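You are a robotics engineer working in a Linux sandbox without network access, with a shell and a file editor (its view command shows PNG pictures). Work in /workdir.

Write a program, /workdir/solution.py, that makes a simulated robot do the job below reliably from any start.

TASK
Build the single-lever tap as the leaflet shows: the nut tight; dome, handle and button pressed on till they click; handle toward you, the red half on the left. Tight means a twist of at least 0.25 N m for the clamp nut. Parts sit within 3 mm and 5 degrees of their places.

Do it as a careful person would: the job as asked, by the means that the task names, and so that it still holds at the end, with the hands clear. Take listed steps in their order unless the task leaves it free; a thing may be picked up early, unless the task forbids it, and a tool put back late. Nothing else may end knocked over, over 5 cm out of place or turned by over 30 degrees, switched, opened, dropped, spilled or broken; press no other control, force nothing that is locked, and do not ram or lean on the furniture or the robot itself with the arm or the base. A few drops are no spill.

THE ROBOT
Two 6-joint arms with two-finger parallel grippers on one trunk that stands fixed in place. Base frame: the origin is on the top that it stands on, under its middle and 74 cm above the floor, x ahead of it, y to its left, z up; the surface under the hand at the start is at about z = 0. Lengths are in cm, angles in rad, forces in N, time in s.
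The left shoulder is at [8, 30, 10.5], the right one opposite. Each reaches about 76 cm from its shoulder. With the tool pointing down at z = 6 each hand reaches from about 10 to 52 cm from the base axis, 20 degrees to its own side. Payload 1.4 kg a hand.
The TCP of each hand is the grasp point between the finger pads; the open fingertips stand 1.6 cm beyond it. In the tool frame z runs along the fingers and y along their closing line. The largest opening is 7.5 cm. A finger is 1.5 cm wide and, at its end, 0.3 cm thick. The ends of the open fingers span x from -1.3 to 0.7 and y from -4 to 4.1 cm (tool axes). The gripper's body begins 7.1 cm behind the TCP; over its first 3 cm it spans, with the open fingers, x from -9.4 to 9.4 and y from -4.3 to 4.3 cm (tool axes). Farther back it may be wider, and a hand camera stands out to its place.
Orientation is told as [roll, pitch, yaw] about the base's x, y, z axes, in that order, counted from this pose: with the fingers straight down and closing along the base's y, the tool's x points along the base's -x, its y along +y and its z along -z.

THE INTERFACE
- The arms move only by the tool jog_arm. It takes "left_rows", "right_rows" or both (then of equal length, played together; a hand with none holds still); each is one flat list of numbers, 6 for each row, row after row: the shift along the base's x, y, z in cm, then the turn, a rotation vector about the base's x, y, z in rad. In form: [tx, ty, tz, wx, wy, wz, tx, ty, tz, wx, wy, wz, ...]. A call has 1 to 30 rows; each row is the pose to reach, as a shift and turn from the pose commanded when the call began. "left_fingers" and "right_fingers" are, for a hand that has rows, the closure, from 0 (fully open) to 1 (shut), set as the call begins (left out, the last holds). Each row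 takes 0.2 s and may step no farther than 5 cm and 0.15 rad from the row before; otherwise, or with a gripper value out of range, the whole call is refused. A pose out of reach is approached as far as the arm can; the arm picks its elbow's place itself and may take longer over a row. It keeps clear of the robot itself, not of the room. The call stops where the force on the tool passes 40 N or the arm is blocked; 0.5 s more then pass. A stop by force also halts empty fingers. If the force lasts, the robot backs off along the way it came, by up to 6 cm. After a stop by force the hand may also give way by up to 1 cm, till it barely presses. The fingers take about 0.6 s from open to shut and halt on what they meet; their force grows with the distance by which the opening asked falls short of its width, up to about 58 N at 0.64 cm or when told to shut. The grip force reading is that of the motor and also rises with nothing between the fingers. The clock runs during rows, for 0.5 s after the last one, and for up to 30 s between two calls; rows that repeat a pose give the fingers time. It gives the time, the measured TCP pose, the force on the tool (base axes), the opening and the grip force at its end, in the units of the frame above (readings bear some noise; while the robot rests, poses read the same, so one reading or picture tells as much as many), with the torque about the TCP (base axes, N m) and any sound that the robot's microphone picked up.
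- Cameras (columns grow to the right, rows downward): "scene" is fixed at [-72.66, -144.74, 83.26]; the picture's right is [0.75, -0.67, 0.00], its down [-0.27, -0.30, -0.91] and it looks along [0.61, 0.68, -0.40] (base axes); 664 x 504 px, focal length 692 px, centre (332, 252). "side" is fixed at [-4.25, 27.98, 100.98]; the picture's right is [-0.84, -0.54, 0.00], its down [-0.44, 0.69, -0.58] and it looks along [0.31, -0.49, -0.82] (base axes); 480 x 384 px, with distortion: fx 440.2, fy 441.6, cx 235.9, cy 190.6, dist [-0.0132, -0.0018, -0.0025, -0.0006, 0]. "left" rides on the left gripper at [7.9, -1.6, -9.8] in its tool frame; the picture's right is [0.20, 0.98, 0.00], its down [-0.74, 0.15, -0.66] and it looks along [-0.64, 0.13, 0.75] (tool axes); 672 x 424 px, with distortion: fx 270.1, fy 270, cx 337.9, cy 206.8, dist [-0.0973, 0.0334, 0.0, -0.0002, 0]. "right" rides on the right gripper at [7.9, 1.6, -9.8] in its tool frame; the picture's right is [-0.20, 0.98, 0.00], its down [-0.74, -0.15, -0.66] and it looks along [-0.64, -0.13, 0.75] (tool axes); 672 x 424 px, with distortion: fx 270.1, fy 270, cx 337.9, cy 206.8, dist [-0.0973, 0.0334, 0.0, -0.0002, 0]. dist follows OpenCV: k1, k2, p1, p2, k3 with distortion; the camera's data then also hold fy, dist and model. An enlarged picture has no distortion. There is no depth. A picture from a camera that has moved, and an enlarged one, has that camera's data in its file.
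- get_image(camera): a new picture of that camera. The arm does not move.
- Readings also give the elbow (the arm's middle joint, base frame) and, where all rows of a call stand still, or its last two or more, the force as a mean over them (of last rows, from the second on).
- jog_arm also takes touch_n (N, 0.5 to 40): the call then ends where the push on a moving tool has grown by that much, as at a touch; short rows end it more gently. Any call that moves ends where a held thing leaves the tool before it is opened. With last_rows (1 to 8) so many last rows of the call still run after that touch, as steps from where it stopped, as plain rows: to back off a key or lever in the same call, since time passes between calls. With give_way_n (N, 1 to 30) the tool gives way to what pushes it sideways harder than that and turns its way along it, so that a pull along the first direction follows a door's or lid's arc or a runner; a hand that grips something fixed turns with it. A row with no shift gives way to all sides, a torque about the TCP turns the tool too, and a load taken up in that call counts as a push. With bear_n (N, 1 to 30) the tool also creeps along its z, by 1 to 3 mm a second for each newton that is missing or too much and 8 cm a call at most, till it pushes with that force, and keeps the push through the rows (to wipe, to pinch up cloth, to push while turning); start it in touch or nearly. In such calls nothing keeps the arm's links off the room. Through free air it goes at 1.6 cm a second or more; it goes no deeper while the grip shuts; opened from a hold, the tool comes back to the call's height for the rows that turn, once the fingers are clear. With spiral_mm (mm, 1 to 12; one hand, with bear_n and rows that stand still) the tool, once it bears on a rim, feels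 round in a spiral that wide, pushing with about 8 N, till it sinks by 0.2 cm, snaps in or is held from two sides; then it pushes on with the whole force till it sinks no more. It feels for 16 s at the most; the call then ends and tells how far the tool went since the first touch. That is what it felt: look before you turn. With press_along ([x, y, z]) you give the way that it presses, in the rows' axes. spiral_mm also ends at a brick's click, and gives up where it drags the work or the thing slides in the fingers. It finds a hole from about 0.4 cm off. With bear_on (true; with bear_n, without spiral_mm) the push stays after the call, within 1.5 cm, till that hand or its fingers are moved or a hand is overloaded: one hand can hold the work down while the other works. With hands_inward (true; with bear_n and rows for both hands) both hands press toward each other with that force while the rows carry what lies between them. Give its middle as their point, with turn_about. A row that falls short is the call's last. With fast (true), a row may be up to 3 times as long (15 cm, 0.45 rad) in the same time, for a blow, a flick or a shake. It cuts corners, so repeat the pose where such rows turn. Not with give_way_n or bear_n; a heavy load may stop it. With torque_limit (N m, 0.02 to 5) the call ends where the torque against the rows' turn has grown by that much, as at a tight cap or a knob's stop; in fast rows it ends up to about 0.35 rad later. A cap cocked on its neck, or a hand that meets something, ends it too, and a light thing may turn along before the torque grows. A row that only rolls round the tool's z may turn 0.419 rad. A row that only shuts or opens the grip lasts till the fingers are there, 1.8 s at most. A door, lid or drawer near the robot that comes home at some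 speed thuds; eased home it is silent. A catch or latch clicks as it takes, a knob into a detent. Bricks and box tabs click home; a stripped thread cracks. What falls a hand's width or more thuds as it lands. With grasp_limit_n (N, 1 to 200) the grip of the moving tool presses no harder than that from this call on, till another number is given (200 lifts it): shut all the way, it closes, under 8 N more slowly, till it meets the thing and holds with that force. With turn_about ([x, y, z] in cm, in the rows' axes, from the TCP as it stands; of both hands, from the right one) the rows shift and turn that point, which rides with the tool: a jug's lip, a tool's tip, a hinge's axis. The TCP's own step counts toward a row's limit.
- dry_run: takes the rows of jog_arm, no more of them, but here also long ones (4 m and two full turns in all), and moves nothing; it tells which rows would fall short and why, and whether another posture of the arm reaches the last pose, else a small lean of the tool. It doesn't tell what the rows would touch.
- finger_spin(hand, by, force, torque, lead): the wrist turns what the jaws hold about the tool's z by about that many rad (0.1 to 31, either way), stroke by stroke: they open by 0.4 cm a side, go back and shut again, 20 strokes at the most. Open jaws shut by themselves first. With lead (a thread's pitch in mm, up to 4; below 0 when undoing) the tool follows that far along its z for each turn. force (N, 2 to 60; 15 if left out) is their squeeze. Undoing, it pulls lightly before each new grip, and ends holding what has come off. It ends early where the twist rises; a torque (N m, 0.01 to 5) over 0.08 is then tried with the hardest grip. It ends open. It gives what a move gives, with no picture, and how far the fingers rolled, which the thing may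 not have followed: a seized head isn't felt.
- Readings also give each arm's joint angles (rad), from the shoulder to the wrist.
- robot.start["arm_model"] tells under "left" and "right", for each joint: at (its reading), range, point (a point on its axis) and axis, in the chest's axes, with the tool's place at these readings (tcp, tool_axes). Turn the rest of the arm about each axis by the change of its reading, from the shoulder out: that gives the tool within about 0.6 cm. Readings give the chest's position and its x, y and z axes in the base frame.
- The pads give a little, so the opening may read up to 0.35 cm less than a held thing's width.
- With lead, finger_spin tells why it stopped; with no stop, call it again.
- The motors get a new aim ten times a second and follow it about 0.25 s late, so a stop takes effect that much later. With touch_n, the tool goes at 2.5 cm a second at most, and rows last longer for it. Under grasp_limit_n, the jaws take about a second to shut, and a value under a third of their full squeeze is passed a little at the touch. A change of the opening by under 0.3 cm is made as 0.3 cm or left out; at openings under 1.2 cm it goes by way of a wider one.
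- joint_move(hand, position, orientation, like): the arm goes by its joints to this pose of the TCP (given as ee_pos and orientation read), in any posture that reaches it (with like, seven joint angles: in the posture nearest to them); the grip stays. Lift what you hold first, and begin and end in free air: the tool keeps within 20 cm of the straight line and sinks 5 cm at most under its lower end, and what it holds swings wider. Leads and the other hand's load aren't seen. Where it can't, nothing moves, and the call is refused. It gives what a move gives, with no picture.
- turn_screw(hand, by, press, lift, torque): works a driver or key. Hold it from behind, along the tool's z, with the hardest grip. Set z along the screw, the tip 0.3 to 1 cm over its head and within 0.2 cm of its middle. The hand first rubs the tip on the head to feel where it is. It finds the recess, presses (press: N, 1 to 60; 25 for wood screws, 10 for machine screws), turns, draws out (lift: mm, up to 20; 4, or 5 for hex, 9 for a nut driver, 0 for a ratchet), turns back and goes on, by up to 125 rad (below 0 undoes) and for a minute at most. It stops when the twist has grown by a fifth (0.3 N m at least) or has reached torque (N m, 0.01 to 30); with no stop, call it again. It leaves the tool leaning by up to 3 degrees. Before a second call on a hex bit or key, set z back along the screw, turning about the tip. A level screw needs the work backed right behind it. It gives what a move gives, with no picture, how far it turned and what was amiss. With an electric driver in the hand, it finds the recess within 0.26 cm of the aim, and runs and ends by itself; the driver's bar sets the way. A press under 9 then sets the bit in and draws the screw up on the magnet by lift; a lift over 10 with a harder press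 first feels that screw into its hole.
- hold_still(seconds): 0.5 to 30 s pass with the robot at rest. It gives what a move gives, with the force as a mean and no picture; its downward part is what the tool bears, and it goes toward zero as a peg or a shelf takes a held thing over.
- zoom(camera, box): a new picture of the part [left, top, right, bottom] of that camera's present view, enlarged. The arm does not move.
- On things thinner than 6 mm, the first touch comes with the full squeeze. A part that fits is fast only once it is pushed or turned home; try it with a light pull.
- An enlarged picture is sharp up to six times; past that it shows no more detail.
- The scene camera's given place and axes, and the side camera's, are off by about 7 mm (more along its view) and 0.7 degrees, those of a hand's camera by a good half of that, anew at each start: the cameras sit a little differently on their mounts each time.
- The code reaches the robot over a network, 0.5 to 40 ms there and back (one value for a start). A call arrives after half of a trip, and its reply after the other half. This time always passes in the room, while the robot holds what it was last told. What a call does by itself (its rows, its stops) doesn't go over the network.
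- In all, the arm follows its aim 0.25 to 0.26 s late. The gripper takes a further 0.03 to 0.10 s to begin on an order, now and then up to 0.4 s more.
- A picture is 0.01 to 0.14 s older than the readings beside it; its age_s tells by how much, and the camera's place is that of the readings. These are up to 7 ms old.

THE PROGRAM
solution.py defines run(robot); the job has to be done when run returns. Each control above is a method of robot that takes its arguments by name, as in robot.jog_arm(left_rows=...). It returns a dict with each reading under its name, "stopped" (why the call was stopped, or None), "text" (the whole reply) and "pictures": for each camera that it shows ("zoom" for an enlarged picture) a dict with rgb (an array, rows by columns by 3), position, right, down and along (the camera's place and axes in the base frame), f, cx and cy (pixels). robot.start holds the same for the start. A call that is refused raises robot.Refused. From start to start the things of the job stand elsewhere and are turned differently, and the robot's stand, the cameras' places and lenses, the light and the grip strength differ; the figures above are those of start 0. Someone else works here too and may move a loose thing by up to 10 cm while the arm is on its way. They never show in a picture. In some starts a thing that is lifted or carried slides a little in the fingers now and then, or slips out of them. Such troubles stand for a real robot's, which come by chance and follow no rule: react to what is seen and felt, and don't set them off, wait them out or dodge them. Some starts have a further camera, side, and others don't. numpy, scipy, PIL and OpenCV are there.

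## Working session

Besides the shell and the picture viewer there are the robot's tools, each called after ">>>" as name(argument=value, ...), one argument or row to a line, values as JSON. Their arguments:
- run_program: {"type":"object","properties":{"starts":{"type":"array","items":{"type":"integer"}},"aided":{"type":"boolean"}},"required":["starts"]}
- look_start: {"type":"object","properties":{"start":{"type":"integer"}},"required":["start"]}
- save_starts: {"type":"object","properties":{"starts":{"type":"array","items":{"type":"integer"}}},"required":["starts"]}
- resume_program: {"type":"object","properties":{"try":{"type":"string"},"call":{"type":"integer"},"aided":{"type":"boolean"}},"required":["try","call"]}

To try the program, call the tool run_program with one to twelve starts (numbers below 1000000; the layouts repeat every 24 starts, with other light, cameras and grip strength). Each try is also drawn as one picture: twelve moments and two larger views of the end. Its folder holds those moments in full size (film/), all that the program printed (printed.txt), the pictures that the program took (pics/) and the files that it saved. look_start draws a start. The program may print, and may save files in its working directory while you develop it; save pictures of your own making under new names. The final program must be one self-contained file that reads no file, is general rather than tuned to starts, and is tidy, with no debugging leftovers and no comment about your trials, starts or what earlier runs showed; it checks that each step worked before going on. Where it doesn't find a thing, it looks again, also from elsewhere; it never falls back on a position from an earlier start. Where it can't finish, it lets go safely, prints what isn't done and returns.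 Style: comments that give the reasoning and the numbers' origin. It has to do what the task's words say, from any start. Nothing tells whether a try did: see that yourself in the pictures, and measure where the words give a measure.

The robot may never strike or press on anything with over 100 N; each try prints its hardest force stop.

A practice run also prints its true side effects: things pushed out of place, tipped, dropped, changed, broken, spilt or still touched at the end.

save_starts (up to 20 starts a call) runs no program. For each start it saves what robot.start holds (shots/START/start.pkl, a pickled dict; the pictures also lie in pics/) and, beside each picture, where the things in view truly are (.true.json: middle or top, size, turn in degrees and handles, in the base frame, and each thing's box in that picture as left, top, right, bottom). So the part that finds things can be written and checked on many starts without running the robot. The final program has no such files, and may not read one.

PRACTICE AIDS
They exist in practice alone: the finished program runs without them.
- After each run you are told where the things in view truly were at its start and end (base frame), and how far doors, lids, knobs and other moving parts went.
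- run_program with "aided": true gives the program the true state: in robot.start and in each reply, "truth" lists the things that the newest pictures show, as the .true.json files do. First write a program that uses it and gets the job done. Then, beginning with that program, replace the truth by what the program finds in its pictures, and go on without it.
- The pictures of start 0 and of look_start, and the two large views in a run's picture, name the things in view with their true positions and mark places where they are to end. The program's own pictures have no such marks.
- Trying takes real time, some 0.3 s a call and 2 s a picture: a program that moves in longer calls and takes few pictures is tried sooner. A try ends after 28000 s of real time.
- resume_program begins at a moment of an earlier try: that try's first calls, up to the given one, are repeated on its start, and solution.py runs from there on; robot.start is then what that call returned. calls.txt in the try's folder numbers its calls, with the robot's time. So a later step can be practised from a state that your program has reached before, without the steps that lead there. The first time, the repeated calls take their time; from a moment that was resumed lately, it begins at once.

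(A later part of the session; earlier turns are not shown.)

```bash
cd /workdir; cat src/f_arm.py src/g_cell.py
```

```text
# -------------------------------------------------------------------- the arms
class Setback(Exception):
    """A step went wrong in a way that a fresh look and another try may mend."""


# The motors act as springs (N m a radian): their readings against the force, on pressing the table.
STIFFNESS = np.array([80.0, 80.0, 80.0, 10.0, 10.0, 10.0])
# A tremor of about twice each joint's friction (rad) lets the joints come to rest on their aim.
TREMOR = np.array([0.011, 0.012, 0.012, 0.02, 0.014, 0.016])
FULL_OPENING = 7.5


class Calibration:
    """A Kalman filter for how far each hand truly lies from its readings, and for the tap's place.

    For each arm: 6 joint offsets, 4 sags under its own weight, a lasting error of the camera's
    mount (6) and an error that holds only near the present posture (6).
    """
    SIZE = 22
    LOCAL = np.array([0.07] * 3 + [0.004] * 3)

    def __init__(self):
        self.x = np.r_[np.tile(np.r_[np.zeros(6), 1e-3, 1.5e-3, 8e-3, 7e-3, np.zeros(12)], 2), 0, 0, 0]
        deviation = np.r_[0.012, [0.02] * 5, 1e-3, 1.5e-3, 7e-3, 5e-3, [0.07] * 3, [0.006] * 3, self.LOCAL]
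        self.P = np.diag(np.r_[deviation, deviation, 1, 1, 1] ** 2)

    def tap_pose(self, x=None):
        px, py, yaw = (self.x if x is None else x)[-3:]
        return flat_pose(px, py, 0, yaw)

    def set_tap(self, T):
        self.x[-3:] = T[0, 3], T[1, 3], yaw_of(T)
        self.P[-3:], self.P[:, -3:] = 0, 0
        self.P[-3:, -3:] = np.diag([2.0, 2.0, 0.1]) ** 2

    def fade(self, arm, moved):
        """The local error is forgotten as the joints move on; any move may take up some play."""
        keep, part = 0.85 * math.exp(-moved / 0.4), slice(arm.offset + 16, arm.offset + 22)
        self.x[part] *= keep
        self.P[part] *= keep
        self.P[:, part] *= keep
        self.P[part, part] += np.diag(self.LOCAL ** 2) * (1 - keep ** 2)

    def sensitivity(self, arm, T, on_tap):
        """How the pose that a thing at T seems to have changes with each number of the filter."""
        q, J = arm.read_angles(), np.zeros((6, len(self.x)))
        now, in_tap = arm.true_pose(q), inv(self.tap_pose()) @ T
        for k in [*range(arm.offset, arm.offset + self.SIZE), *((-3, -2, -1) if on_tap else ())]:
            x = self.x.copy()
            x[k] += 1e-6
            J[:, k] = gap(now @ inv(arm.true_pose(q, x)) @ (self.tap_pose(x) @ in_tap if on_tap else T), T) / 1e-6
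        return J

    def update(self, J, S, seen, covariance):
        """Takes in a fit that began with covariance S, moved by `seen` and ended with `covariance`."""
        gain = self.P @ J.T @ np.linalg.inv(S)
        self.x += gain @ seen
        self.P -= gain @ (S - covariance) @ gain.T
        self.P = (self.P + self.P.T) / 2


class Arm:
    """One arm. Its methods take and give true poses; the calibration turns them into commands."""

    def __init__(self, cell, name):
        self.cell, self.name, start = cell, name, cell.robot.start
        self.side = 1 if name == "left" else -1
        self.offset = Calibration.SIZE * (name == "right")
        self.kin = Kinematics(start["arm_model"][name], np.array(start["chest position"]))
        self.aim = self.read_pose()
        self.held, self.in_hand = None, None
        # The camera's place in tool axes as described; fit_mount corrects it.
        s = self.side
        axes = np.array([[0.203 * s, 0.979, 0], [-0.738, 0.153 * s, -0.657], [-0.643, 0.133 * s, 0.754]])
        self.mount = pose(Rotation.from_matrix(axes.T).as_matrix(), (7.9, -1.63 * s, -9.77))

    # ---- readings
    def reading(self, key):
        return self.cell.readings[f"{self.name}_{key}"]

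    def read_pose(self):
        return pose(Rotation.from_euler("xyz", self.reading("orientation")).as_matrix() @ TOOL_DOWN,
                    self.reading("ee_pos"))

    def read_angles(self):
        return self.kin.inverse(self.read_pose())[0]

    @property
    def opening(self):
        return self.reading("opening")

    def errors(self, q, x=None):
        """The joints' offsets at this posture, and the error left in tool axes."""
        x = (self.cell.calibration.x if x is None else x)[self.offset:self.offset + Calibration.SIZE]
        return x[:6] + np.r_[0, x[6:10], 0] * self.kin.weight_torques(q), nudged(np.eye(4), x[10:16] + x[16:22])

    def true_pose(self, q=None, x=None):
        q = self.read_angles() if q is None else q
        offsets, rest = self.errors(q, x)
        return self.kin.forward(q + offsets) @ rest

    def angles(self, T, force=0.0):
        """The joint command that brings the tool truly to T, and presses straight down there."""
        offsets, rest = self.errors(self.kin.inverse(T)[0])
        q = self.kin.inverse(T @ inv(rest))[0] - offsets
        if force:
            # The push acts along the axis of the held part, or else through the tool point.
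            lever = np.zeros(3) if self.held is None else T[:3, :3] @ self.in_hand[:3, 3] / 100
            J = self.kin.jacobian(q)
            q = q + (J[:3].T @ (-force * UP) / 100 + J[3:].T @ np.cross(lever, -force * UP)) / STIFFNESS
        return q

    def wrench(self):
        """The force (N) and torque (N m) that the tool exerts, by how far the joints are wound up."""
        q = self.read_angles()
        J = self.kin.jacobian(q) / np.array([[100, 100, 100, 1, 1, 1]]).T
        return np.linalg.solve(J.T, STIFFNESS * (self.kin.inverse(self.aim)[0] - q))

    # ---- moves
    def run(self, commands, **options):
        """Plays joint commands as rows; gives the reason of a stop, or None."""
        limits = self.kin.limits
        poses, before = [self.aim], self.read_angles()
        for T in self.kin.forward(np.clip(commands, limits[:, 0] + 0.005, limits[:, 1] - 0.005)):
            last, d = poses[-1], gap(T, poses[-1])
            count = math.ceil(max(norm(d[:3]) / 4.8, norm(d[3:]) / 0.14, 1e-9))
            poses += [nudged(last, d * k / count) for k in range(1, count + 1)]
        poses, stopped = poses[1:], None
        if "fingers" in options:
            options[f"{self.name}_fingers"] = options.pop("fingers")
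        while poses and not stopped:
            now, poses = poses[:30], poses[30:]
            rows = np.concatenate([gap(T, self.aim) for T in now]).tolist()
            stopped = self.cell.call("jog_arm", **{f"{self.name}_rows": rows}, **options)["stopped"]
            self.aim = self.read_pose() if stopped else now[-1]
        self.cell.calibration.fade(self, norm(self.read_angles() - before))
        return stopped

    def tremor(self, q, strengths):
        """Joint offsets that swap their sign each row, combined so that the tool point hardly moves."""
        signs = np.array(list(itertools.product((1, -1), repeat=6))) * TREMOR
        quiet = signs[np.linalg.norm(signs @ self.kin.jacobian(q)[:3].T, axis=1).argmin()]
        return np.outer(np.array(strengths) * (-1) ** np.arange(len(strengths)), quiet)

    def line_commands(self, T, speed):
        start = self.true_pose(self.kin.inverse(self.aim)[0])
        d = gap(T, start)
        # 0.2 s a row; a turn counts as the way of a point 15 cm off.
        count = math.ceil(max(norm(d[:3]), 15 * norm(d[3:])) / (0.2 * speed) + 0.5)
        return [self.angles(nudged(start, d * t)) for t in eased(count)]

    def line(self, T, speed=6.0, **options):
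        return self.run(self.line_commands(T, speed), **options)

    def settle(self, T, tolerance=0.06, speed=6.0):
        """Goes straight to T through free air and comes to rest there in spite of friction."""
        for attempt in range(3):
            q = self.angles(T)
            fading = q + self.tremor(q, np.linspace(1, 0, 10))
            stopped = self.run([*self.line_commands(T, speed)[:-1], *fading])
            if stopped:
                raise Setback(stopped)
            d = gap(self.true_pose(), T)
            if norm(d[:3]) < tolerance and norm(d[3:]) < tolerance / 10:
                return
            if attempt and norm(d[:3]) > 1.0:
                raise Setback("the hand doesn't get to its place")
            # What is left after a tremor is load, not friction: take it into the aim.
            self.aim = self.read_pose()

    def set_opening(self, opening, **options):
        q = self.kin.inverse(self.aim)[0]
        self.run([q] * 3, fingers=float(np.clip(1 - opening / 7.55, 0, 1)), **options)

    # ---- pictures
    def look(self, at=None, radius=None):
        """A picture of the hand's camera: all of it, or enlarged round a ball at `at`."""
        T = self.true_pose()
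        if at is None:
            picture = self.cell.call("get_image", camera=self.name)["pictures"][self.name]
        else:
            lens = self.cell.robot.start["pictures"][self.name]
            box = zoom_box(lens, apply(inv(T @ self.mount), at), radius)
            picture = self.cell.call("zoom", camera=self.name, box=box)["pictures"]["zoom"]
        view = View(picture, T @ self.mount)
        view.blockers = [(Shape(*hand_pieces(self.opening, 0.12)), T)]
        return view

    def fit_mount(self, picture):
        """Finds where the camera sits on this start from the fingers that it sees; gives the score."""
        view = View(picture, self.mount)
        fingers = Shape(*(finger(self.opening, side, count=6) for side in (1, -1)))
        fingers.creased[:] = False
        best = Fit(np.eye(4))
        for depth in (0, -0.4, 0.4, -0.8, 0.8):
            T = best_slide(view, fingers, pose(p=depth * self.mount[:3, 2]), 20).T
            fit = refine([view], fingers, T, spread(0.35, 0.004), (6, 4, 3, 2, 2), prior=np.eye(4))
            best = max(best, fit, key=lambda f: f.score)
        if best.score > 0.6:
            self.mount = inv(best.T) @ self.mount
        return best.score


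def eased(count):
    """Shares of a way for `count` rows, with a gentle start and end."""
    pace = np.minimum(np.minimum(np.arange(1, count + 1), np.arange(count, 0, -1)) / 2.5, 1)
    return np.cumsum(pace) / pace.sum()


def zoom_box(lens, C, radius):
    """The part of a camera's picture that holds a ball at C (camera axes); six times is its limit."""
    height, width = lens["rgb"].shape[:2]
    x = C[:2] / max(C[2], 1.0)
    k1, k2 = (0, 0) if lens.get("dist") is None else lens["dist"][:2]
    r2 = min(x @ x, 1.5)
    uv = np.array([lens["cx"], lens["cy"]]) + lens["f"] * x * (1 + k1 * r2 + k2 * r2 * r2)
    half = np.clip(lens["f"] * radius / max(C[2], 1.0), height / 12, height / 2 - 1) * np.array([width / height, 1])
    uv = np.clip(uv, half, (width, height) - half)
    return np.r_[uv - half, uv + half].tolist()
# ------------------------------------------------------------- the workplace
class Thing:
    """Something on the table. `doubt` (cm) tells how well its place is known."""

    def __init__(self, kind, T, doubt=1.5):
        self.kind, self.T, self.doubt = kind, T, doubt
        self.fitted = False


class Cell:
    """The robot and what it knows of its surroundings."""

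    def __init__(self, robot):
        self.robot, self.readings = robot, robot.start
        self.calibration = Calibration()
        self.arms = [Arm(self, name) for name in ("left", "right")]
        self.things, self.walls, self.sounds = [], [], []
        self.stack = []  # (thing, pose in the tap's axes) of the parts that are on

    def call(self, name, **arguments):
        try:
            reply = getattr(self.robot, name)(**arguments)
        except self.robot.Refused as refusal:
            raise Setback(f"{name} was refused: {refusal}") from None
        if "left_ee_pos" in reply:
            self.readings = reply
        self.sounds += [line for line in reply["text"].splitlines() if "sound" in line or "heard" in line]
        return reply

    @property
    def tap(self):
        return self.calibration.tap_pose()

    def other(self, arm):
        return self.arms[arm is self.arms[0]]

    def loose(self, but=None):
        held = [arm.held for arm in self.arms]
        return [t for t in self.things if t is not but and t not in held and not t.fitted]

    def standing(self, but=None):
        """(kind, pose) of all that stands on the table."""
        return ([("tap", self.tap)] + [(t.kind, self.tap @ T) for t, T in self.stack if t is not but]
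                + [(t.kind, t.T) for t in self.loose(but)])

    def space(self, arm=None, but=None):
        """What an arm must keep clear of; without an arm, the other arm is left out."""
        rods = MAST + (arm_rods(self.other(arm).kin, self.other(arm).read_angles()) if arm else [])
        solids = [s for kind, T in self.standing(but) for s in solids_at(kind, T)] + self.walls
        solids += [capsule(a, b, r + 1.5) for a, b, r in rods]
        if arm:
            solids.append(cuboid((-10.5, -7.5, -10), (2.5, 7.5, 2.6), self.other(arm).true_pose()))
        return Space(solids)

    def tap_shape(self, but=None):
        return Shape(*pieces_of("tap", 48), *(moved(piece, T) for t, T in self.stack if t is not but
                                             for piece in pieces_of(t.kind, 48)))

    # ---- measuring with a hand's camera
    def measure(self, arm, view, shape, poses, freedom, on_tap=False, others=(), least=0.5):
        """Fits a standing thing in a hand picture; the fit corrects the calibration as well.

        Gives the fit with its pose in the corrected frame, or None if the picture doesn't bear it out.
        """
        J = self.calibration.sensitivity(arm, poses[0], on_tap)
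        S = J @ self.calibration.P @ J.T + freedom
        fit = search(view, shape, poses, S, others)
        if fit.score < least or fit.count < 40 or fit.surprise > 40:
            return None
        in_camera = inv(view.T) @ fit.T
        self.calibration.update(J, S, gap(fit.T, fit.prior), fit.covariance)
        before, view.T = view.T, arm.true_pose() @ arm.mount
        view.blockers = [(blocker, view.T @ inv(before) @ T) for blocker, T in view.blockers]
        fit.T = view.T @ in_camera
        return fit

    def measure_tap(self, arm, view):
        others = [(shape_of(arm.held.kind), arm.true_pose() @ arm.in_hand)] if arm.held else []
        return self.measure(arm, view, self.tap_shape(), [self.tap], spread(0.005, 0.0005), True, others)

    def measure_held(self, arm, view, doubt=1.0):
        """Fits the held part. Between the pads it can shift, and turn about their closing line."""
        tool, kind = arm.true_pose(), arm.held.kind
        T = tool @ arm.in_hand
        in_tool = np.diag((doubt * np.array([0.3, 0.06, 0.3, 0.02, 0.07, 0.03])) ** 2)
        to_world = np.kron(np.eye(2), tool[:3, :3])
        to_world[:3, 3:] = np.cross(tool[:3, :3].T, T[:3, 3] - apply(tool, (0, 0, 1))).T
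        covariance = to_world @ in_tool @ to_world.T + spread(0.02, 0.003, 0.03, T[:3, 2])
        fit = search(view, shape_of(kind), [T], covariance)
        if fit.score < 0.5 or fit.count < 40:
            return None
        arm.in_hand = inv(tool) @ fit.T
        return fit


# ------------------------------------------------------------ ways for an arm
def room(arm, q, balls, space):
    """The least gap between the arm at joint angles (..., 6) and anything else."""
    T, points = arm.kin.chain(q)
    hand = carried(T, balls)
    every = np.concatenate([hand, link_balls(points)], -2)
    # The table's height is known better than the place of any thing, hence the 0.25 cm.
    table = (every[..., 2] - every[..., 3]).min(-1) + 0.25
    return np.minimum(np.minimum(space.clearance(every), table), own_clearance(arm.kin, points, hand))


def arm_balls(arm):
    balls = hand_balls(arm.opening)
    return balls if arm.held is None else np.concatenate([balls, part_balls(arm.held.kind, arm.in_hand)])


def tucked(arm, heading):
    """Joint angles with the hand drawn in high over the arm's foot."""
    q = arm.kin.inverse(tool_pose((arm.kin.base[0] + 17, arm.kin.base[1], 22), 0, 0.3))[0]
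    return np.r_[heading, q[1:]]


def path_through(arm, corners, pace):
    """Joint angles along a broken line, `pace` cm apart as measured at the tool and the wrist."""
    fine = np.concatenate([np.linspace(a, b, 12, endpoint=False) for a, b in zip(corners, corners[1:])]
                          + [[corners[-1]]])
    T, points = arm.kin.chain(fine)
    steps = np.maximum.reduce([np.linalg.norm(np.diff(T[:, :3, 3], axis=0), axis=1),
                               np.linalg.norm(np.diff(points[:, 3], axis=0), axis=1),
                               25 * np.abs(np.diff(fine, axis=0)).max(1)])
    way = np.r_[0, np.cumsum(steps + 1e-9)]
    at = way[-1] * eased(math.ceil(way[-1] / pace) + 3)
    return np.stack([np.interp(at, way, fine[:, j]) for j in range(6)], 1), way[-1]


def find_way(arm, goal):
    """Corners of a way in joint space to the angles `goal`: straight, or over raised and drawn-in postures."""
    start, space, balls = arm.read_angles(), arm.cell.space(arm), arm_balls(arm)
    ends = room(arm, np.array([start, goal]), balls, space)

    def via(q, rise, draw):
        q = q - rise * np.eye(6)[1]
        return np.clip(q + draw * (np.r_[tucked(arm, q[0])[:5], q[5]] - q), *arm.kin.limits.T)

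    def cost(corners):
        path, length = path_through(arm, corners, 2.0)
        gaps = room(arm, path, balls, space)
        if gaps.min() < min(0.6, ends.min() - 0.05):
            return math.inf
        # The soft arm trails and cuts corners by up to 2 cm, so narrower places count against a way.
        return length + 6 * (np.maximum(3.0 - gaps, 0) ** 2).sum()

    ways = [[start, goal]] + [[start, via(start, rise, draw), via(goal, rise, draw), goal]
                              for rise in (0.1, 0.22, 0.4, 0.65) for draw in (0, 0.5, 1)]
    ways += [[start, via(start, rise, 0), via(start, rise, 1), via(goal, rise, 1), via(goal, rise, 0), goal]
             for rise in (0.15, 0.4)]
    costs = [cost(way) for way in ways]
    chance = np.random.default_rng(0)
    while min(costs) == math.inf and len(ways) < 400:
        middle = [via(q + chance.normal(0, 0.25, 6), *chance.uniform(0, (0.7, 1))) for q in (start, goal)]
        ways.append([start, *middle, goal])
        costs.append(cost(ways[-1]))
    if min(costs) == math.inf:
        raise Setback("no free way for the arm")
    return ways[int(np.argmin(costs))]


def travel(arm, goal, **options):
    """Moves through free air to a true tool pose, or to joint angles."""
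    goal = arm.angles(goal) if np.ndim(goal) == 2 else goal
    corners = [arm.kin.inverse(arm.aim)[0], *find_way(arm, goal)[1:]]
    # 3.2 cm a row is 16 cm a second.
    stopped = arm.run(path_through(arm, corners, 3.2)[0], **options)
    if stopped:
        raise Setback(stopped)


def park(arm):
    """Draws an arm in and turns it away from the middle, as far as there is room."""
    candidates = np.array([tucked(arm, arm.side * a) for a in (1.1, 0.8, 0.5, 0.2, 1.4, 0, -0.3)])
    gaps = np.minimum(room(arm, candidates, hand_balls(FULL_OPENING), arm.cell.space(arm)), 4)
    goal = candidates[gaps.argmax()]
    if np.abs(goal - arm.read_angles()).max() > 0.1:
        travel(arm, goal)
```

```bash
cd /workdir; cat src/h_plan.py exp/dev.py exp/p1.py tools/build.py tools/lib.py tools/mont.py tools/calib.py
```

```text
# ------------------------------------------------------------ choosing grasps
class Part:
    """How a kind of part is held and where it goes.

    width: across the grip. lows: heights over its underside for the fingertips' lowest corner.
    top: upper end of the gripped wall. entry: height of its underside over the table where the
    close fit begins. keyed: whether its turn matters.
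    """

    def __init__(self, width, lows, top, entry, keyed):
        self.width, self.lows, self.top, self.entry, self.keyed = width, lows, top, entry, keyed


PARTS = {
    "base ring": Part(5.8, (0.15,), 1.04, BODY_TOP, False),
    "glide ring": Part(5.42, (-0.3, 0.02), 0.35, BODY_TOP, False),
    "spout": Part(5.4, (2.0,), 4.68, BODY_TOP, True),
    "cartridge": Part(3.5, (2.65,), 3.5, BODY_TOP, True),
    "nut": Part(4.74, (0.7,), 2.6, BODY_TOP, False),
    "dome": Part(5.48, (1.0,), 2.9, 11.7, False),
    "handle": Part(4.48, (0.25,), 1.6, 13.9, True),
    "button": Part(2.0, (0.15,), 0.9, 14.95, True),
}
# The leaflet's order, with the height of each part's underside when it is home.
STEPS = [("base ring", 1.8), ("glide ring", 2.84), ("spout", 3.19), ("glide ring", 7.87), ("cartridge", 7.8),
         ("nut", 9.1), ("dome", 8.25), ("handle", 12.5), ("button", 14.35)]
# With this lean the wrist's centre is right over the fingertips: a push then hardly bends the wrist.
BEST_LEAN = 0.24
LEANS = (-0.3, -0.15, 0.0, 0.12, BEST_LEAN, 0.36, 0.48, 0.6, 0.72, 0.82)
HOVER = 5.0


def wide_opening(kind):
    return min(PARTS[kind].width + 1.8, FULL_OPENING)


def pad_grasp(point, R, depth):
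    """The tool pose that puts the pads, `depth` behind the fingertips, on a point."""
    return pose(R, np.array(point) - R @ [0.05, 0, TIP - depth])


_grasps = {}


def grasps_of(kind):
    """Tool poses in the part's axes, a number for each that only their turn about z shares, and a cost."""
    if kind not in _grasps:
        part, rows = PARTS[kind], []
        for style, (low, lean) in enumerate(itertools.product(part.lows, LEANS)):
            depth = min(0.7, (part.top - low) / 2)
            # A fingertip is 1.06 cm wide, so its lower corner hangs by half of that times the lean.
            height = low + depth * math.cos(lean) + 0.53 * abs(math.sin(lean))
            if height < part.top + 0.25:
                cost = 2.5 * (lean - BEST_LEAN) ** 2 + 1.5 * (low != part.lows[0])
                rows += [(pad_grasp((0, 0, height), tool_pose(UP, a, lean)[:3, :3], depth), style, cost)
                         for a in np.arange(24) * math.pi / 12]
        G, style, cost = (np.array(column) for column in zip(*rows))
        if len(SOLIDS[kind]) > 1:
            free = Space(SOLIDS[kind][1:]).clearance(carried(G, hand_balls(part.width))) > 0.3
            G, style, cost = G[free], style[free], cost[free]
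        _grasps[kind] = G, style, cost
    return _grasps[kind]


def raised(T, heights):
    """Poses (..., 4, 4) at each of the heights over them, as a new first axis."""
    out = np.repeat(T[None], len(heights), 0)
    out[..., 2, 3] += np.reshape(heights, (-1,) + (1,) * (T.ndim - 2))
    return out


def reach_cost(arm, T, heights):
    q, margin = arm.kin.inverse(raised(T, heights))
    # Offsets and the wind-up for a push need about 0.06 rad of each joint's range.
    return np.where(margin > 0.06, 0.1 / np.maximum(margin, 0.06) + 0.12 * q[..., 5] ** 2, np.inf).max(0)


def pose_cost(arm, T, heights, balls, space):
    """How hard it is for the tool to stand at the poses (n, 4, 4) and over them; inf if it can't."""
    cost = reach_cost(arm, T, heights)
    ok = np.isfinite(cost)
    if ok.any():
        gaps = room(arm, arm.kin.inverse(raised(T[ok], heights))[0], balls, space).min(0)
        cost[ok] += np.where(gaps > 0.18, 0.25 / np.maximum(gaps, 0.18), np.inf)
    return cost


def stack_top(cell):
    return max([BODY_TOP] + [T[2, 3] + shape_of(t.kind).vertices[:, 2].max() for t, T in cell.stack
                             if t.kind != "spout"])


class Plan:
    """One transfer: the arm, its tool pose in the part's axes, and where the part goes.

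    A final plan ends on the tap, and its target is in the tap's axes.
    """

    def __init__(self, cost, arm, grasp, target, final):
        self.cost, self.arm, self.grasp, self.target, self.final = cost, arm, grasp, target, final


def fitting_costs(cell, arm, thing, seat):
    """For each grasp the cost of fitting the part with it, and the part's pose on the tap then."""
    G, style, _ = grasps_of(thing.kind)
    part, home = PARTS[thing.kind], pose(p=(0, 0, seat))
    # The palm meets the body's top before a ring is at the very bottom; it slides the rest.
    heights = (max(3.4 - seat, 0), stack_top(cell) + 1.2 - seat)
    cost = pose_cost(arm, cell.tap @ home @ G, heights, hand_balls(part.width + 0.8), cell.space(but=thing))
    best = np.arange(len(G))
    if not part.keyed:
        best = np.array([np.where(style == s, cost, np.inf).argmin() for s in style])
    return np.where(style[best] == style, cost[best], np.inf), home @ G[best] @ np.linalg.inv(G)


def choose_plan(cell, thing, seat):
    G, _, bias = grasps_of(thing.kind)
    balls, space = hand_balls(wide_opening(thing.kind)), cell.space()
    plans = []
    for arm in cell.arms:
        pick = bias + pose_cost(arm, thing.T @ G, (0, 1.5, HOVER), balls, space)
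        fit, targets = fitting_costs(cell, arm, thing, seat)
        k = (pick + fit).argmin()
        plans.append(Plan(pick[k] + fit[k], arm, G[k], targets[k], True))
    best = min(plans, key=lambda plan: plan.cost)
    if best.cost == math.inf:
        raise Setback(f"no way to take the {thing.kind}")
    return best
import pickle, os, time, sys, json, glob
np.set_printoptions(precision=2,suppress=True,linewidth=200)
START=int(os.getcwd().split('start')[-1].split('_')[0]) if 'start' in os.getcwd() else 0
_out=open('out.txt','w'); _S={'n':0,'k':0,'cell':None}
def say(*a):
    c=_S['cell']; print('[%d %.0fs]'%(_S['n'],c.readings['clock'] if c else 0),*a,file=_out,flush=True)
def g6(d): return np.r_[d[:3],np.degrees(d[3:])].round(2)
_call=Cell.call
def call(self,name,**k):
    _S['cell']=self; r=_call(self,name,**k); _S['n']+=1
    if 'truth' in r: _S['truth']=r['truth']
    extra=[l for l in r['text'].splitlines() if not l.startswith(('left_','right_','chest','clock','left joints','right joints'))]
    if extra and name not in('zoom','get_image'): say('  TEXT',name,' | '.join(extra)[:300])
    return r
Cell.call=call
def overlay(view,bodies,tag):
    im=view.rgb.copy()
    for sh,T in bodies:
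        e=view.edge_points(sh,T,4)
        for (u,v) in e['uv']:
            im[int(v+.5),int(u+.5)]=(255,0,255)
    _S['k']+=1; cv2.imwrite('o%03d_%03d_%s.jpg'%(_S['k'],_S['n'],tag),im[...,::-1],[cv2.IMWRITE_JPEG_QUALITY,92])
_search=search
def search(view,shape,poses,covariance,others=(),keep=2):
    f=_search(view,shape,poses,covariance,others,keep)
    name=next((k[0] for k,s in _shapes.items() if s is shape),'tap').replace(' ','')
    say('   fit',name,'score %.2f n %d surprise %.0f'%(f.score,f.count,f.surprise),g6(gap(f.T,f.prior)),'o%d'%(_S['k']+1))
    overlay(view,[(shape,f.T)],name)
    v=dict(view.__dict__); v['smooth']=v['_responses']=None; v['blockers']=[(b.vertices,T) for b,T in view.blockers]
    pickle.dump(dict(view=v,poses=poses,cov=covariance,T=f.T,name=name,stack=[(t.kind,T) for t,T in _S['cell'].stack] if _S['cell'] else [],others=[(next((k[0] for k,s in _shapes.items() if s is o),'tap'),T) for o,T in others],opening=[a.opening for a in _S['cell'].arms]),open('o%03d.pkl'%_S['k'],'wb'))
    return f
KINDS={'base ring':'base ring','glide ring':'glide ring','tap spout':'spout','tap cartridge':'cartridge','clamp nut':'nut','dome cover':'dome','tap handle':'handle','red and blue button':'button','single-lever tap leaflet':'leaflet','peg board':'peg board','ribbed board':'ribbed board'}
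def true_pose_of(t):
    k=KINDS[t['name']]; c=np.array(t['centre']); yaw=math.radians(t['yaw'])
    if k=='leaflet': return flat_pose(c[0],c[1],0,yaw)@flat_pose(0,-9.65,0,-math.pi/2)
    if k=='peg board': return flat_pose(c[0],c[1],0,yaw)@flat_pose(7,0,0,math.pi)
    if k=='ribbed board': return flat_pose(c[0],c[1],0,yaw)
    R=rot([0,0,yaw-math.pi/2])
    if k=='spout':
        R=R@rot([0,math.radians(t['tilt']),0]); return pose(R,c-R@[7.6,0,4.5])
    if k=='handle': c=c-R@[3.1,0,0]
    return pose(R,(c[0],c[1],t['foot_top_z'][0]))
def saved_truth(s):
    T={}
    for f in glob.glob(f'/workdir/shots/{s%24}/pics/*.true.json'):
        for t in json.load(open(f))['things']: T[(t['name'],tuple(t['centre']))]=t
    return list(T.values())
def show_truth(name=''):
    for t in _S.get('truth',[]):
        if name in t['name']: say('   TRUE',t['name'],t['centre'],'yaw',t['yaw'],'tilt',t['tilt'],t['foot_top_z'])
TAPS={0:(36.8,-25.6,180),9:(36.7,19.9,136)}
def begin(robot):
    cell=Cell(robot); _S['cell']=cell
    for a in cell.arms: a.fit_mount(robot.start['pictures'][a.name])
    cell.things=[Thing(KINDS[t['name']],true_pose_of(t),.5) for t in saved_truth(START)]
    x,y,a=TAPS[START%24]; cell.calibration.set_tap(flat_pose(x,y,0,math.radians(a)))
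    L=[t.T for t in cell.things if t.kind=='leaflet'][0]; c=apply(L,(-19.3,0,0)); a=round(yaw_of(L)/(math.pi/4))*math.pi/4
    cell.walls=[cuboid((-50,-200,-10),(0,200,200),flat_pose(c[0],c[1],0,a))]
    return cell
def study(cell,arm):
    h=math.atan2(*(cell.tap[:2,3]-arm.kin.base)[::-1])
    for dy,lean in ((0,.25),(-1.0,.15),(1.0,.15)):
        T=tool_pose(cell.tap[:3,3]+[-2.5*math.cos(h+dy),-2.5*math.sin(h+dy),14.5],h+dy,lean)
        if arm.kin.inverse(T)[1]<.03: say('skip'); continue
        travel(arm,T); cell.measure_tap(arm,arm.look()); say('tap',cell.calibration.x[-3:])
def pick(cell,thing,seat):
    for k in range(4):
        plan=choose_plan(cell,thing,seat); arm=plan.arm; park(cell.other(arm))
        say('plan',thing.kind,arm.name,round(plan.cost,2),'lean',round(math.asin(-plan.grasp[2,0]),2),arm.kin.inverse(thing.T@plan.grasp))
        travel(arm,shifted(thing.T@plan.grasp,HOVER*UP),fingers=1-wide_opening(thing.kind)/7.55)
        sh=shape_of(thing.kind); view=arm.look(apply(thing.T,sh.middle),sh.radius+1.5)
        fit=cell.measure(arm,view,sh,[thing.T],spread((thing.doubt,thing.doubt,.03 if thing.kind!='spout' else .3),.003 if thing.kind!='spout' else .05,.1))
        if not fit: raise Setback('not seen')
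        d=gap(fit.T,thing.T); thing.T=fit.T
        if norm(d[:3])<1.2: break
    T=thing.T@plan.grasp
    arm.settle(shifted(T,2.0*UP),.15); arm.settle(T,.08,4)
    say('at grasp',g6(gap(arm.true_pose(),T)))
    arm.set_opening(0); say('opening',arm.opening,arm.reading('grasp_force'),g6(gap(arm.true_pose(),T)))
    arm.held,arm.in_hand=thing,inv(arm.true_pose())@thing.T
    arm.line(shifted(T,HOVER*UP),5)
    cell.measure_held(arm,arm.look(apply(arm.true_pose()@arm.in_hand,sh.middle),min(sh.radius,5)+1)); show_truth(thing.kind)
    say('opening',arm.opening)
    return plan
def align(cell,arm,plan,z,tol=.04):
    for k in range(4):
        goal=lambda:cell.tap@shifted(plan.target,(z-plan.target[2,3])*UP)
        view=arm.look(cell.tap[:3,3]+(z-.5)*UP,4.5)
        cell.measure_held(arm,view,.5); cell.measure_tap(arm,view)
        d=gap(arm.true_pose()@arm.in_hand,goal()); say('align',z,g6(d))
        if norm(d[:2])<tol*1.5 and abs(d[2])<.15 and norm(d[3:5])<.01 and abs(d[5])<.015: return
        arm.settle(goal()@inv(arm.in_hand),tol)
def state(cell,arm,plan,tag):
    P=inv(cell.tap)@arm.true_pose()@arm.in_hand
    say(tag,'z %.2f'%P[2,3],g6(gap(P,shifted(plan.target,(P[2,3]-plan.target[2,3])*UP))),'W',arm.wrench(),'F',arm.reading('ft_force'),'op',arm.opening)
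    return P[2,3]
def at(cell,arm,plan,z): return cell.tap@shifted(plan.target,(z-plan.target[2,3])*UP)@inv(arm.in_hand)
def lower(cell,arm,plan,z0,z1,n,force=0,tr=.8):
    qs=np.array([arm.angles(at(cell,arm,plan,z),force*min(1,(i+1)/n*1.5)) for i,z in enumerate(np.linspace(z0,z1,n))])
    qs=np.r_[qs,qs[-1:],qs[-1:]]
    return arm.run(qs+arm.tremor(qs[0],np.r_[np.full(n-2,tr),tr*.7,tr*.4,tr*.2,0]))
def put(cell,thing,seat,plan):
    arm=plan.arm; part=PARTS[thing.kind]; top=stack_top(cell)
    travel(arm,at(cell,arm,plan,top+1.5))
    align(cell,arm,plan,top+.5,.08 if top>part.entry+.1 else .04)
    if top>part.entry+.1:
        arm.settle(at(cell,arm,plan,part.entry+.4),speed=3); align(cell,arm,plan,part.entry+.4)
    z=state(cell,arm,plan,'before')
    low=max(seat,2.9)
    lower(cell,arm,plan,z,max(part.entry-.6,low),10); z=state(cell,arm,plan,'engaged?')
    cell.measure_held(arm,v:=arm.look(cell.tap[:3,3]+z*UP,4.5),.5); cell.measure_tap(arm,v); z=state(cell,arm,plan,'seen')
    while z>low+.15:
        to=max(z-1.0,low); lower(cell,arm,plan,z,to,5); z1=state(cell,arm,plan,'down')
        if z1>z-.1: z=z1; break
        z=z1
    return z
def release(cell,arm,thing,plan,z):
    arm.run([arm.angles(at(cell,arm,plan,z))]*2)
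    cell.measure_held(arm,v:=arm.look(cell.tap[:3,3]+(z+1)*UP,4.5),.5); cell.measure_tap(arm,v); z=state(cell,arm,plan,'end'); show_truth(thing.kind)
    T=arm.true_pose()
    arm.set_opening(min(PARTS[thing.kind].width+1.4,7.5)); arm.held=None; thing.fitted=True
    cell.stack.append((thing,plan.target))
    arm.line(shifted(T,max(stack_top(cell)+3-T[2,3],3)*UP),5)
    cell.measure_tap(arm,arm.look()); show_truth(thing.kind)
def run(robot):
    cell=begin(robot)
    arm=min(cell.arms,key=lambda a:norm(a.kin.base-cell.tap[:2,3]))
    for a in cell.arms: a.settle(shifted(a.true_pose(),1.5*UP),.1)
    study(cell,arm)
    for kind,seat in STEPS[:5]:
        thing=[t for t in cell.loose() if t.kind==kind][0]
        plan=pick(cell,thing,seat); arm=plan.arm
        z=put(cell,thing,seat,plan)
        if z>max(seat,2.9)+.15 or kind in('spout','cartridge'):
            for F in (4,8,12):
                lower(cell,arm,plan,z,z,6,F); z=state(cell,arm,plan,'push %d'%F)
        release(cell,arm,thing,plan,z)
    pickle.dump((cell.calibration.x,cell.calibration.P,[a.mount for a in cell.arms]),open('cal.pkl','wb'))
import sys,glob
parts=sorted(glob.glob('/workdir/src/*.py'))
if len(sys.argv)>1:
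    parts=[p for p in parts if not p.endswith('z_run.py')]+sys.argv[1:]
open('/workdir/solution.py','w').write('\n\n'.join(open(p).read().rstrip('\n')+'\n' for p in parts))
import glob,json,pickle,sys,os,time
for _p in sorted(glob.glob('/workdir/src/*.py')):
    exec(compile(open(_p).read(),_p,'exec'))
sys.path.insert(0,'/workdir/tools')
from mont import mont
from PIL import Image
np.set_printoptions(precision=3,suppress=True,linewidth=170)
def load_start(s): return pickle.load(open(f'/workdir/shots/{s}/start.pkl','rb'))
def load_truth(s):
    T={}
    for f in glob.glob(f'/workdir/shots/{s}/pics/*.true.json'):
        for t in json.load(open(f))['things']: T[(t['name'],tuple(t['centre']))]=t
    return list(T.values())
def load_pic(f):
    d=json.load(open(f[:-4]+'.json')); d['rgb']=np.array(Image.open(f).convert('RGB')); return d
import sys
from PIL import Image, ImageDraw
def mont(files,out,cols=3,scale=1.0,label=True):
    ims=[Image.open(f).convert('RGB') if isinstance(f,str) else Image.fromarray(f) for f in files]
    w=int(max(i.size[0] for i in ims)*scale);h=int(max(i.size[1] for i in ims)*scale)
    rows=(len(ims)+cols-1)//cols
    W=Image.new('RGB',(w*cols,h*rows))
    for k,i in enumerate(ims):
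        i=i.resize((int(i.size[0]*scale),int(i.size[1]*scale)),Image.LANCZOS)
        if label and isinstance(files[k],str): ImageDraw.Draw(i).text((2,2),'/'.join(files[k].split('/')[-3:]).replace('/pics',''),fill=(255,255,0))
        W.paste(i,((k%cols)*w,(k//cols)*h))
    W.save(out)
if __name__=='__main__':
    mont(sys.argv[4:],sys.argv[1],int(sys.argv[2]),float(sys.argv[3]))
exec(open('/workdir/tools/lib.py').read()); exec(open('/workdir/tools/shapes0.py').read())
def bundle(name,obs,p,free=None,reaches=(8,6,4,3,2,2),fixed=()):
    """obs: list of [view,T,shiftcov,tilt]"""
    mk=MK[name][0]; keys=[k for k in p if k not in fixed]; p=dict(p); p0=dict(p); T0=[o[1].copy() for o in obs]
    for reach in reaches:
        sh=mk(p); dV=[(mk({**p,k:p[k]+1e-3}).vertices-sh.vertices)/1e-3 for k in keys]
        nk=len(keys); N=nk+6*len(obs); H=np.zeros((N,N)); g=np.zeros(N)
        H[:nk,:nk]=np.eye(nk)/.3**2; g[:nk]=[(p0[k]-p[k])/.3**2 for k in keys]; rms=[]
        for j,o in enumerate(obs):
            v,T=o[0],o[1]; e=v.edge_points(sh,T,3); off,cl=nearest_edges(v,e['uv'],e['normal'],reach)
            piv=apply(T,sh.middle); Jp=pixel_jacobian(v,apply(T,e['P']),e['normal'],piv)
            E=sh.edges[e['edge']]
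            Jk=np.stack([((d[E[:,0]]*(1-e['t'])+d[E[:,1]]*e['t'])@T[:3,:3].T*Jp[:,:3]).sum(1) for d in dV],1)
            J=np.c_[Jk,Jp]; w=np.where(e['strong'],1,.5)*cl/(1+(off/(.4*reach))**2)/4
            ix=np.r_[:nk,nk+6*j:nk+6*j+6]; H[np.ix_(ix,ix)]+=J.T@(J*w[:,None]); g[ix]+=J.T@(w*off)
            S=np.diag([1/o[2]**2]*3+[1/o[3]**2]*2+[1/max(o[3],.05)**2]); s=slice(nk+6*j,nk+6*j+6)
            H[s,s]+=S; g[s]-=S@np.r_[piv-apply(T0[j],sh.middle),rotvec(T[:3,:3]@T0[j][:3,:3].T)]
            rms.append(round(float(((abs(off)<1)&(cl>.2)).mean()),2))
        x=np.linalg.solve(H,g); sd=np.sqrt(np.diag(np.linalg.inv(H)))
        for i,k in enumerate(keys): p[k]+=x[i]
        for j,o in enumerate(obs):
            st=x[nk+6*j:nk+6*j+6]; piv=apply(o[1],sh.middle); R=rot(st[3:]); o[1]=pose(R,piv+st[:3]-R@piv)@o[1]
    print(name,' '.join(f'{k}={p[k]:.3f}({sd[i]*1000:.0f})' for i,k in enumerate(keys)),rms)
    return p
def crop(v,sh,T,S=300):
    im=draw(v,[(sh,T)]); uv=v.project(apply(T,sh.vertices)); lo=np.maximum(uv.min(0)-15,0).astype(int); hi=(uv.max(0)+15).astype(int)
    im=im[lo[1]:hi[1],lo[0]:hi[0]]; k=min(S/max(im.shape[:2]),1.)
    return cv2.resize(im,None,fx=k,fy=k,interpolation=cv2.INTER_AREA) if k<1 else im
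def init(v,sh,Ts,reach=70,shift=1.,tilt=.01):
    f=max((best_slide(v,sh,T,reach) for T in Ts),key=lambda f:f.score)
    return refine([v],sh,f.T,shift,tilt,.1,reaches=(10,8,5,3))
```

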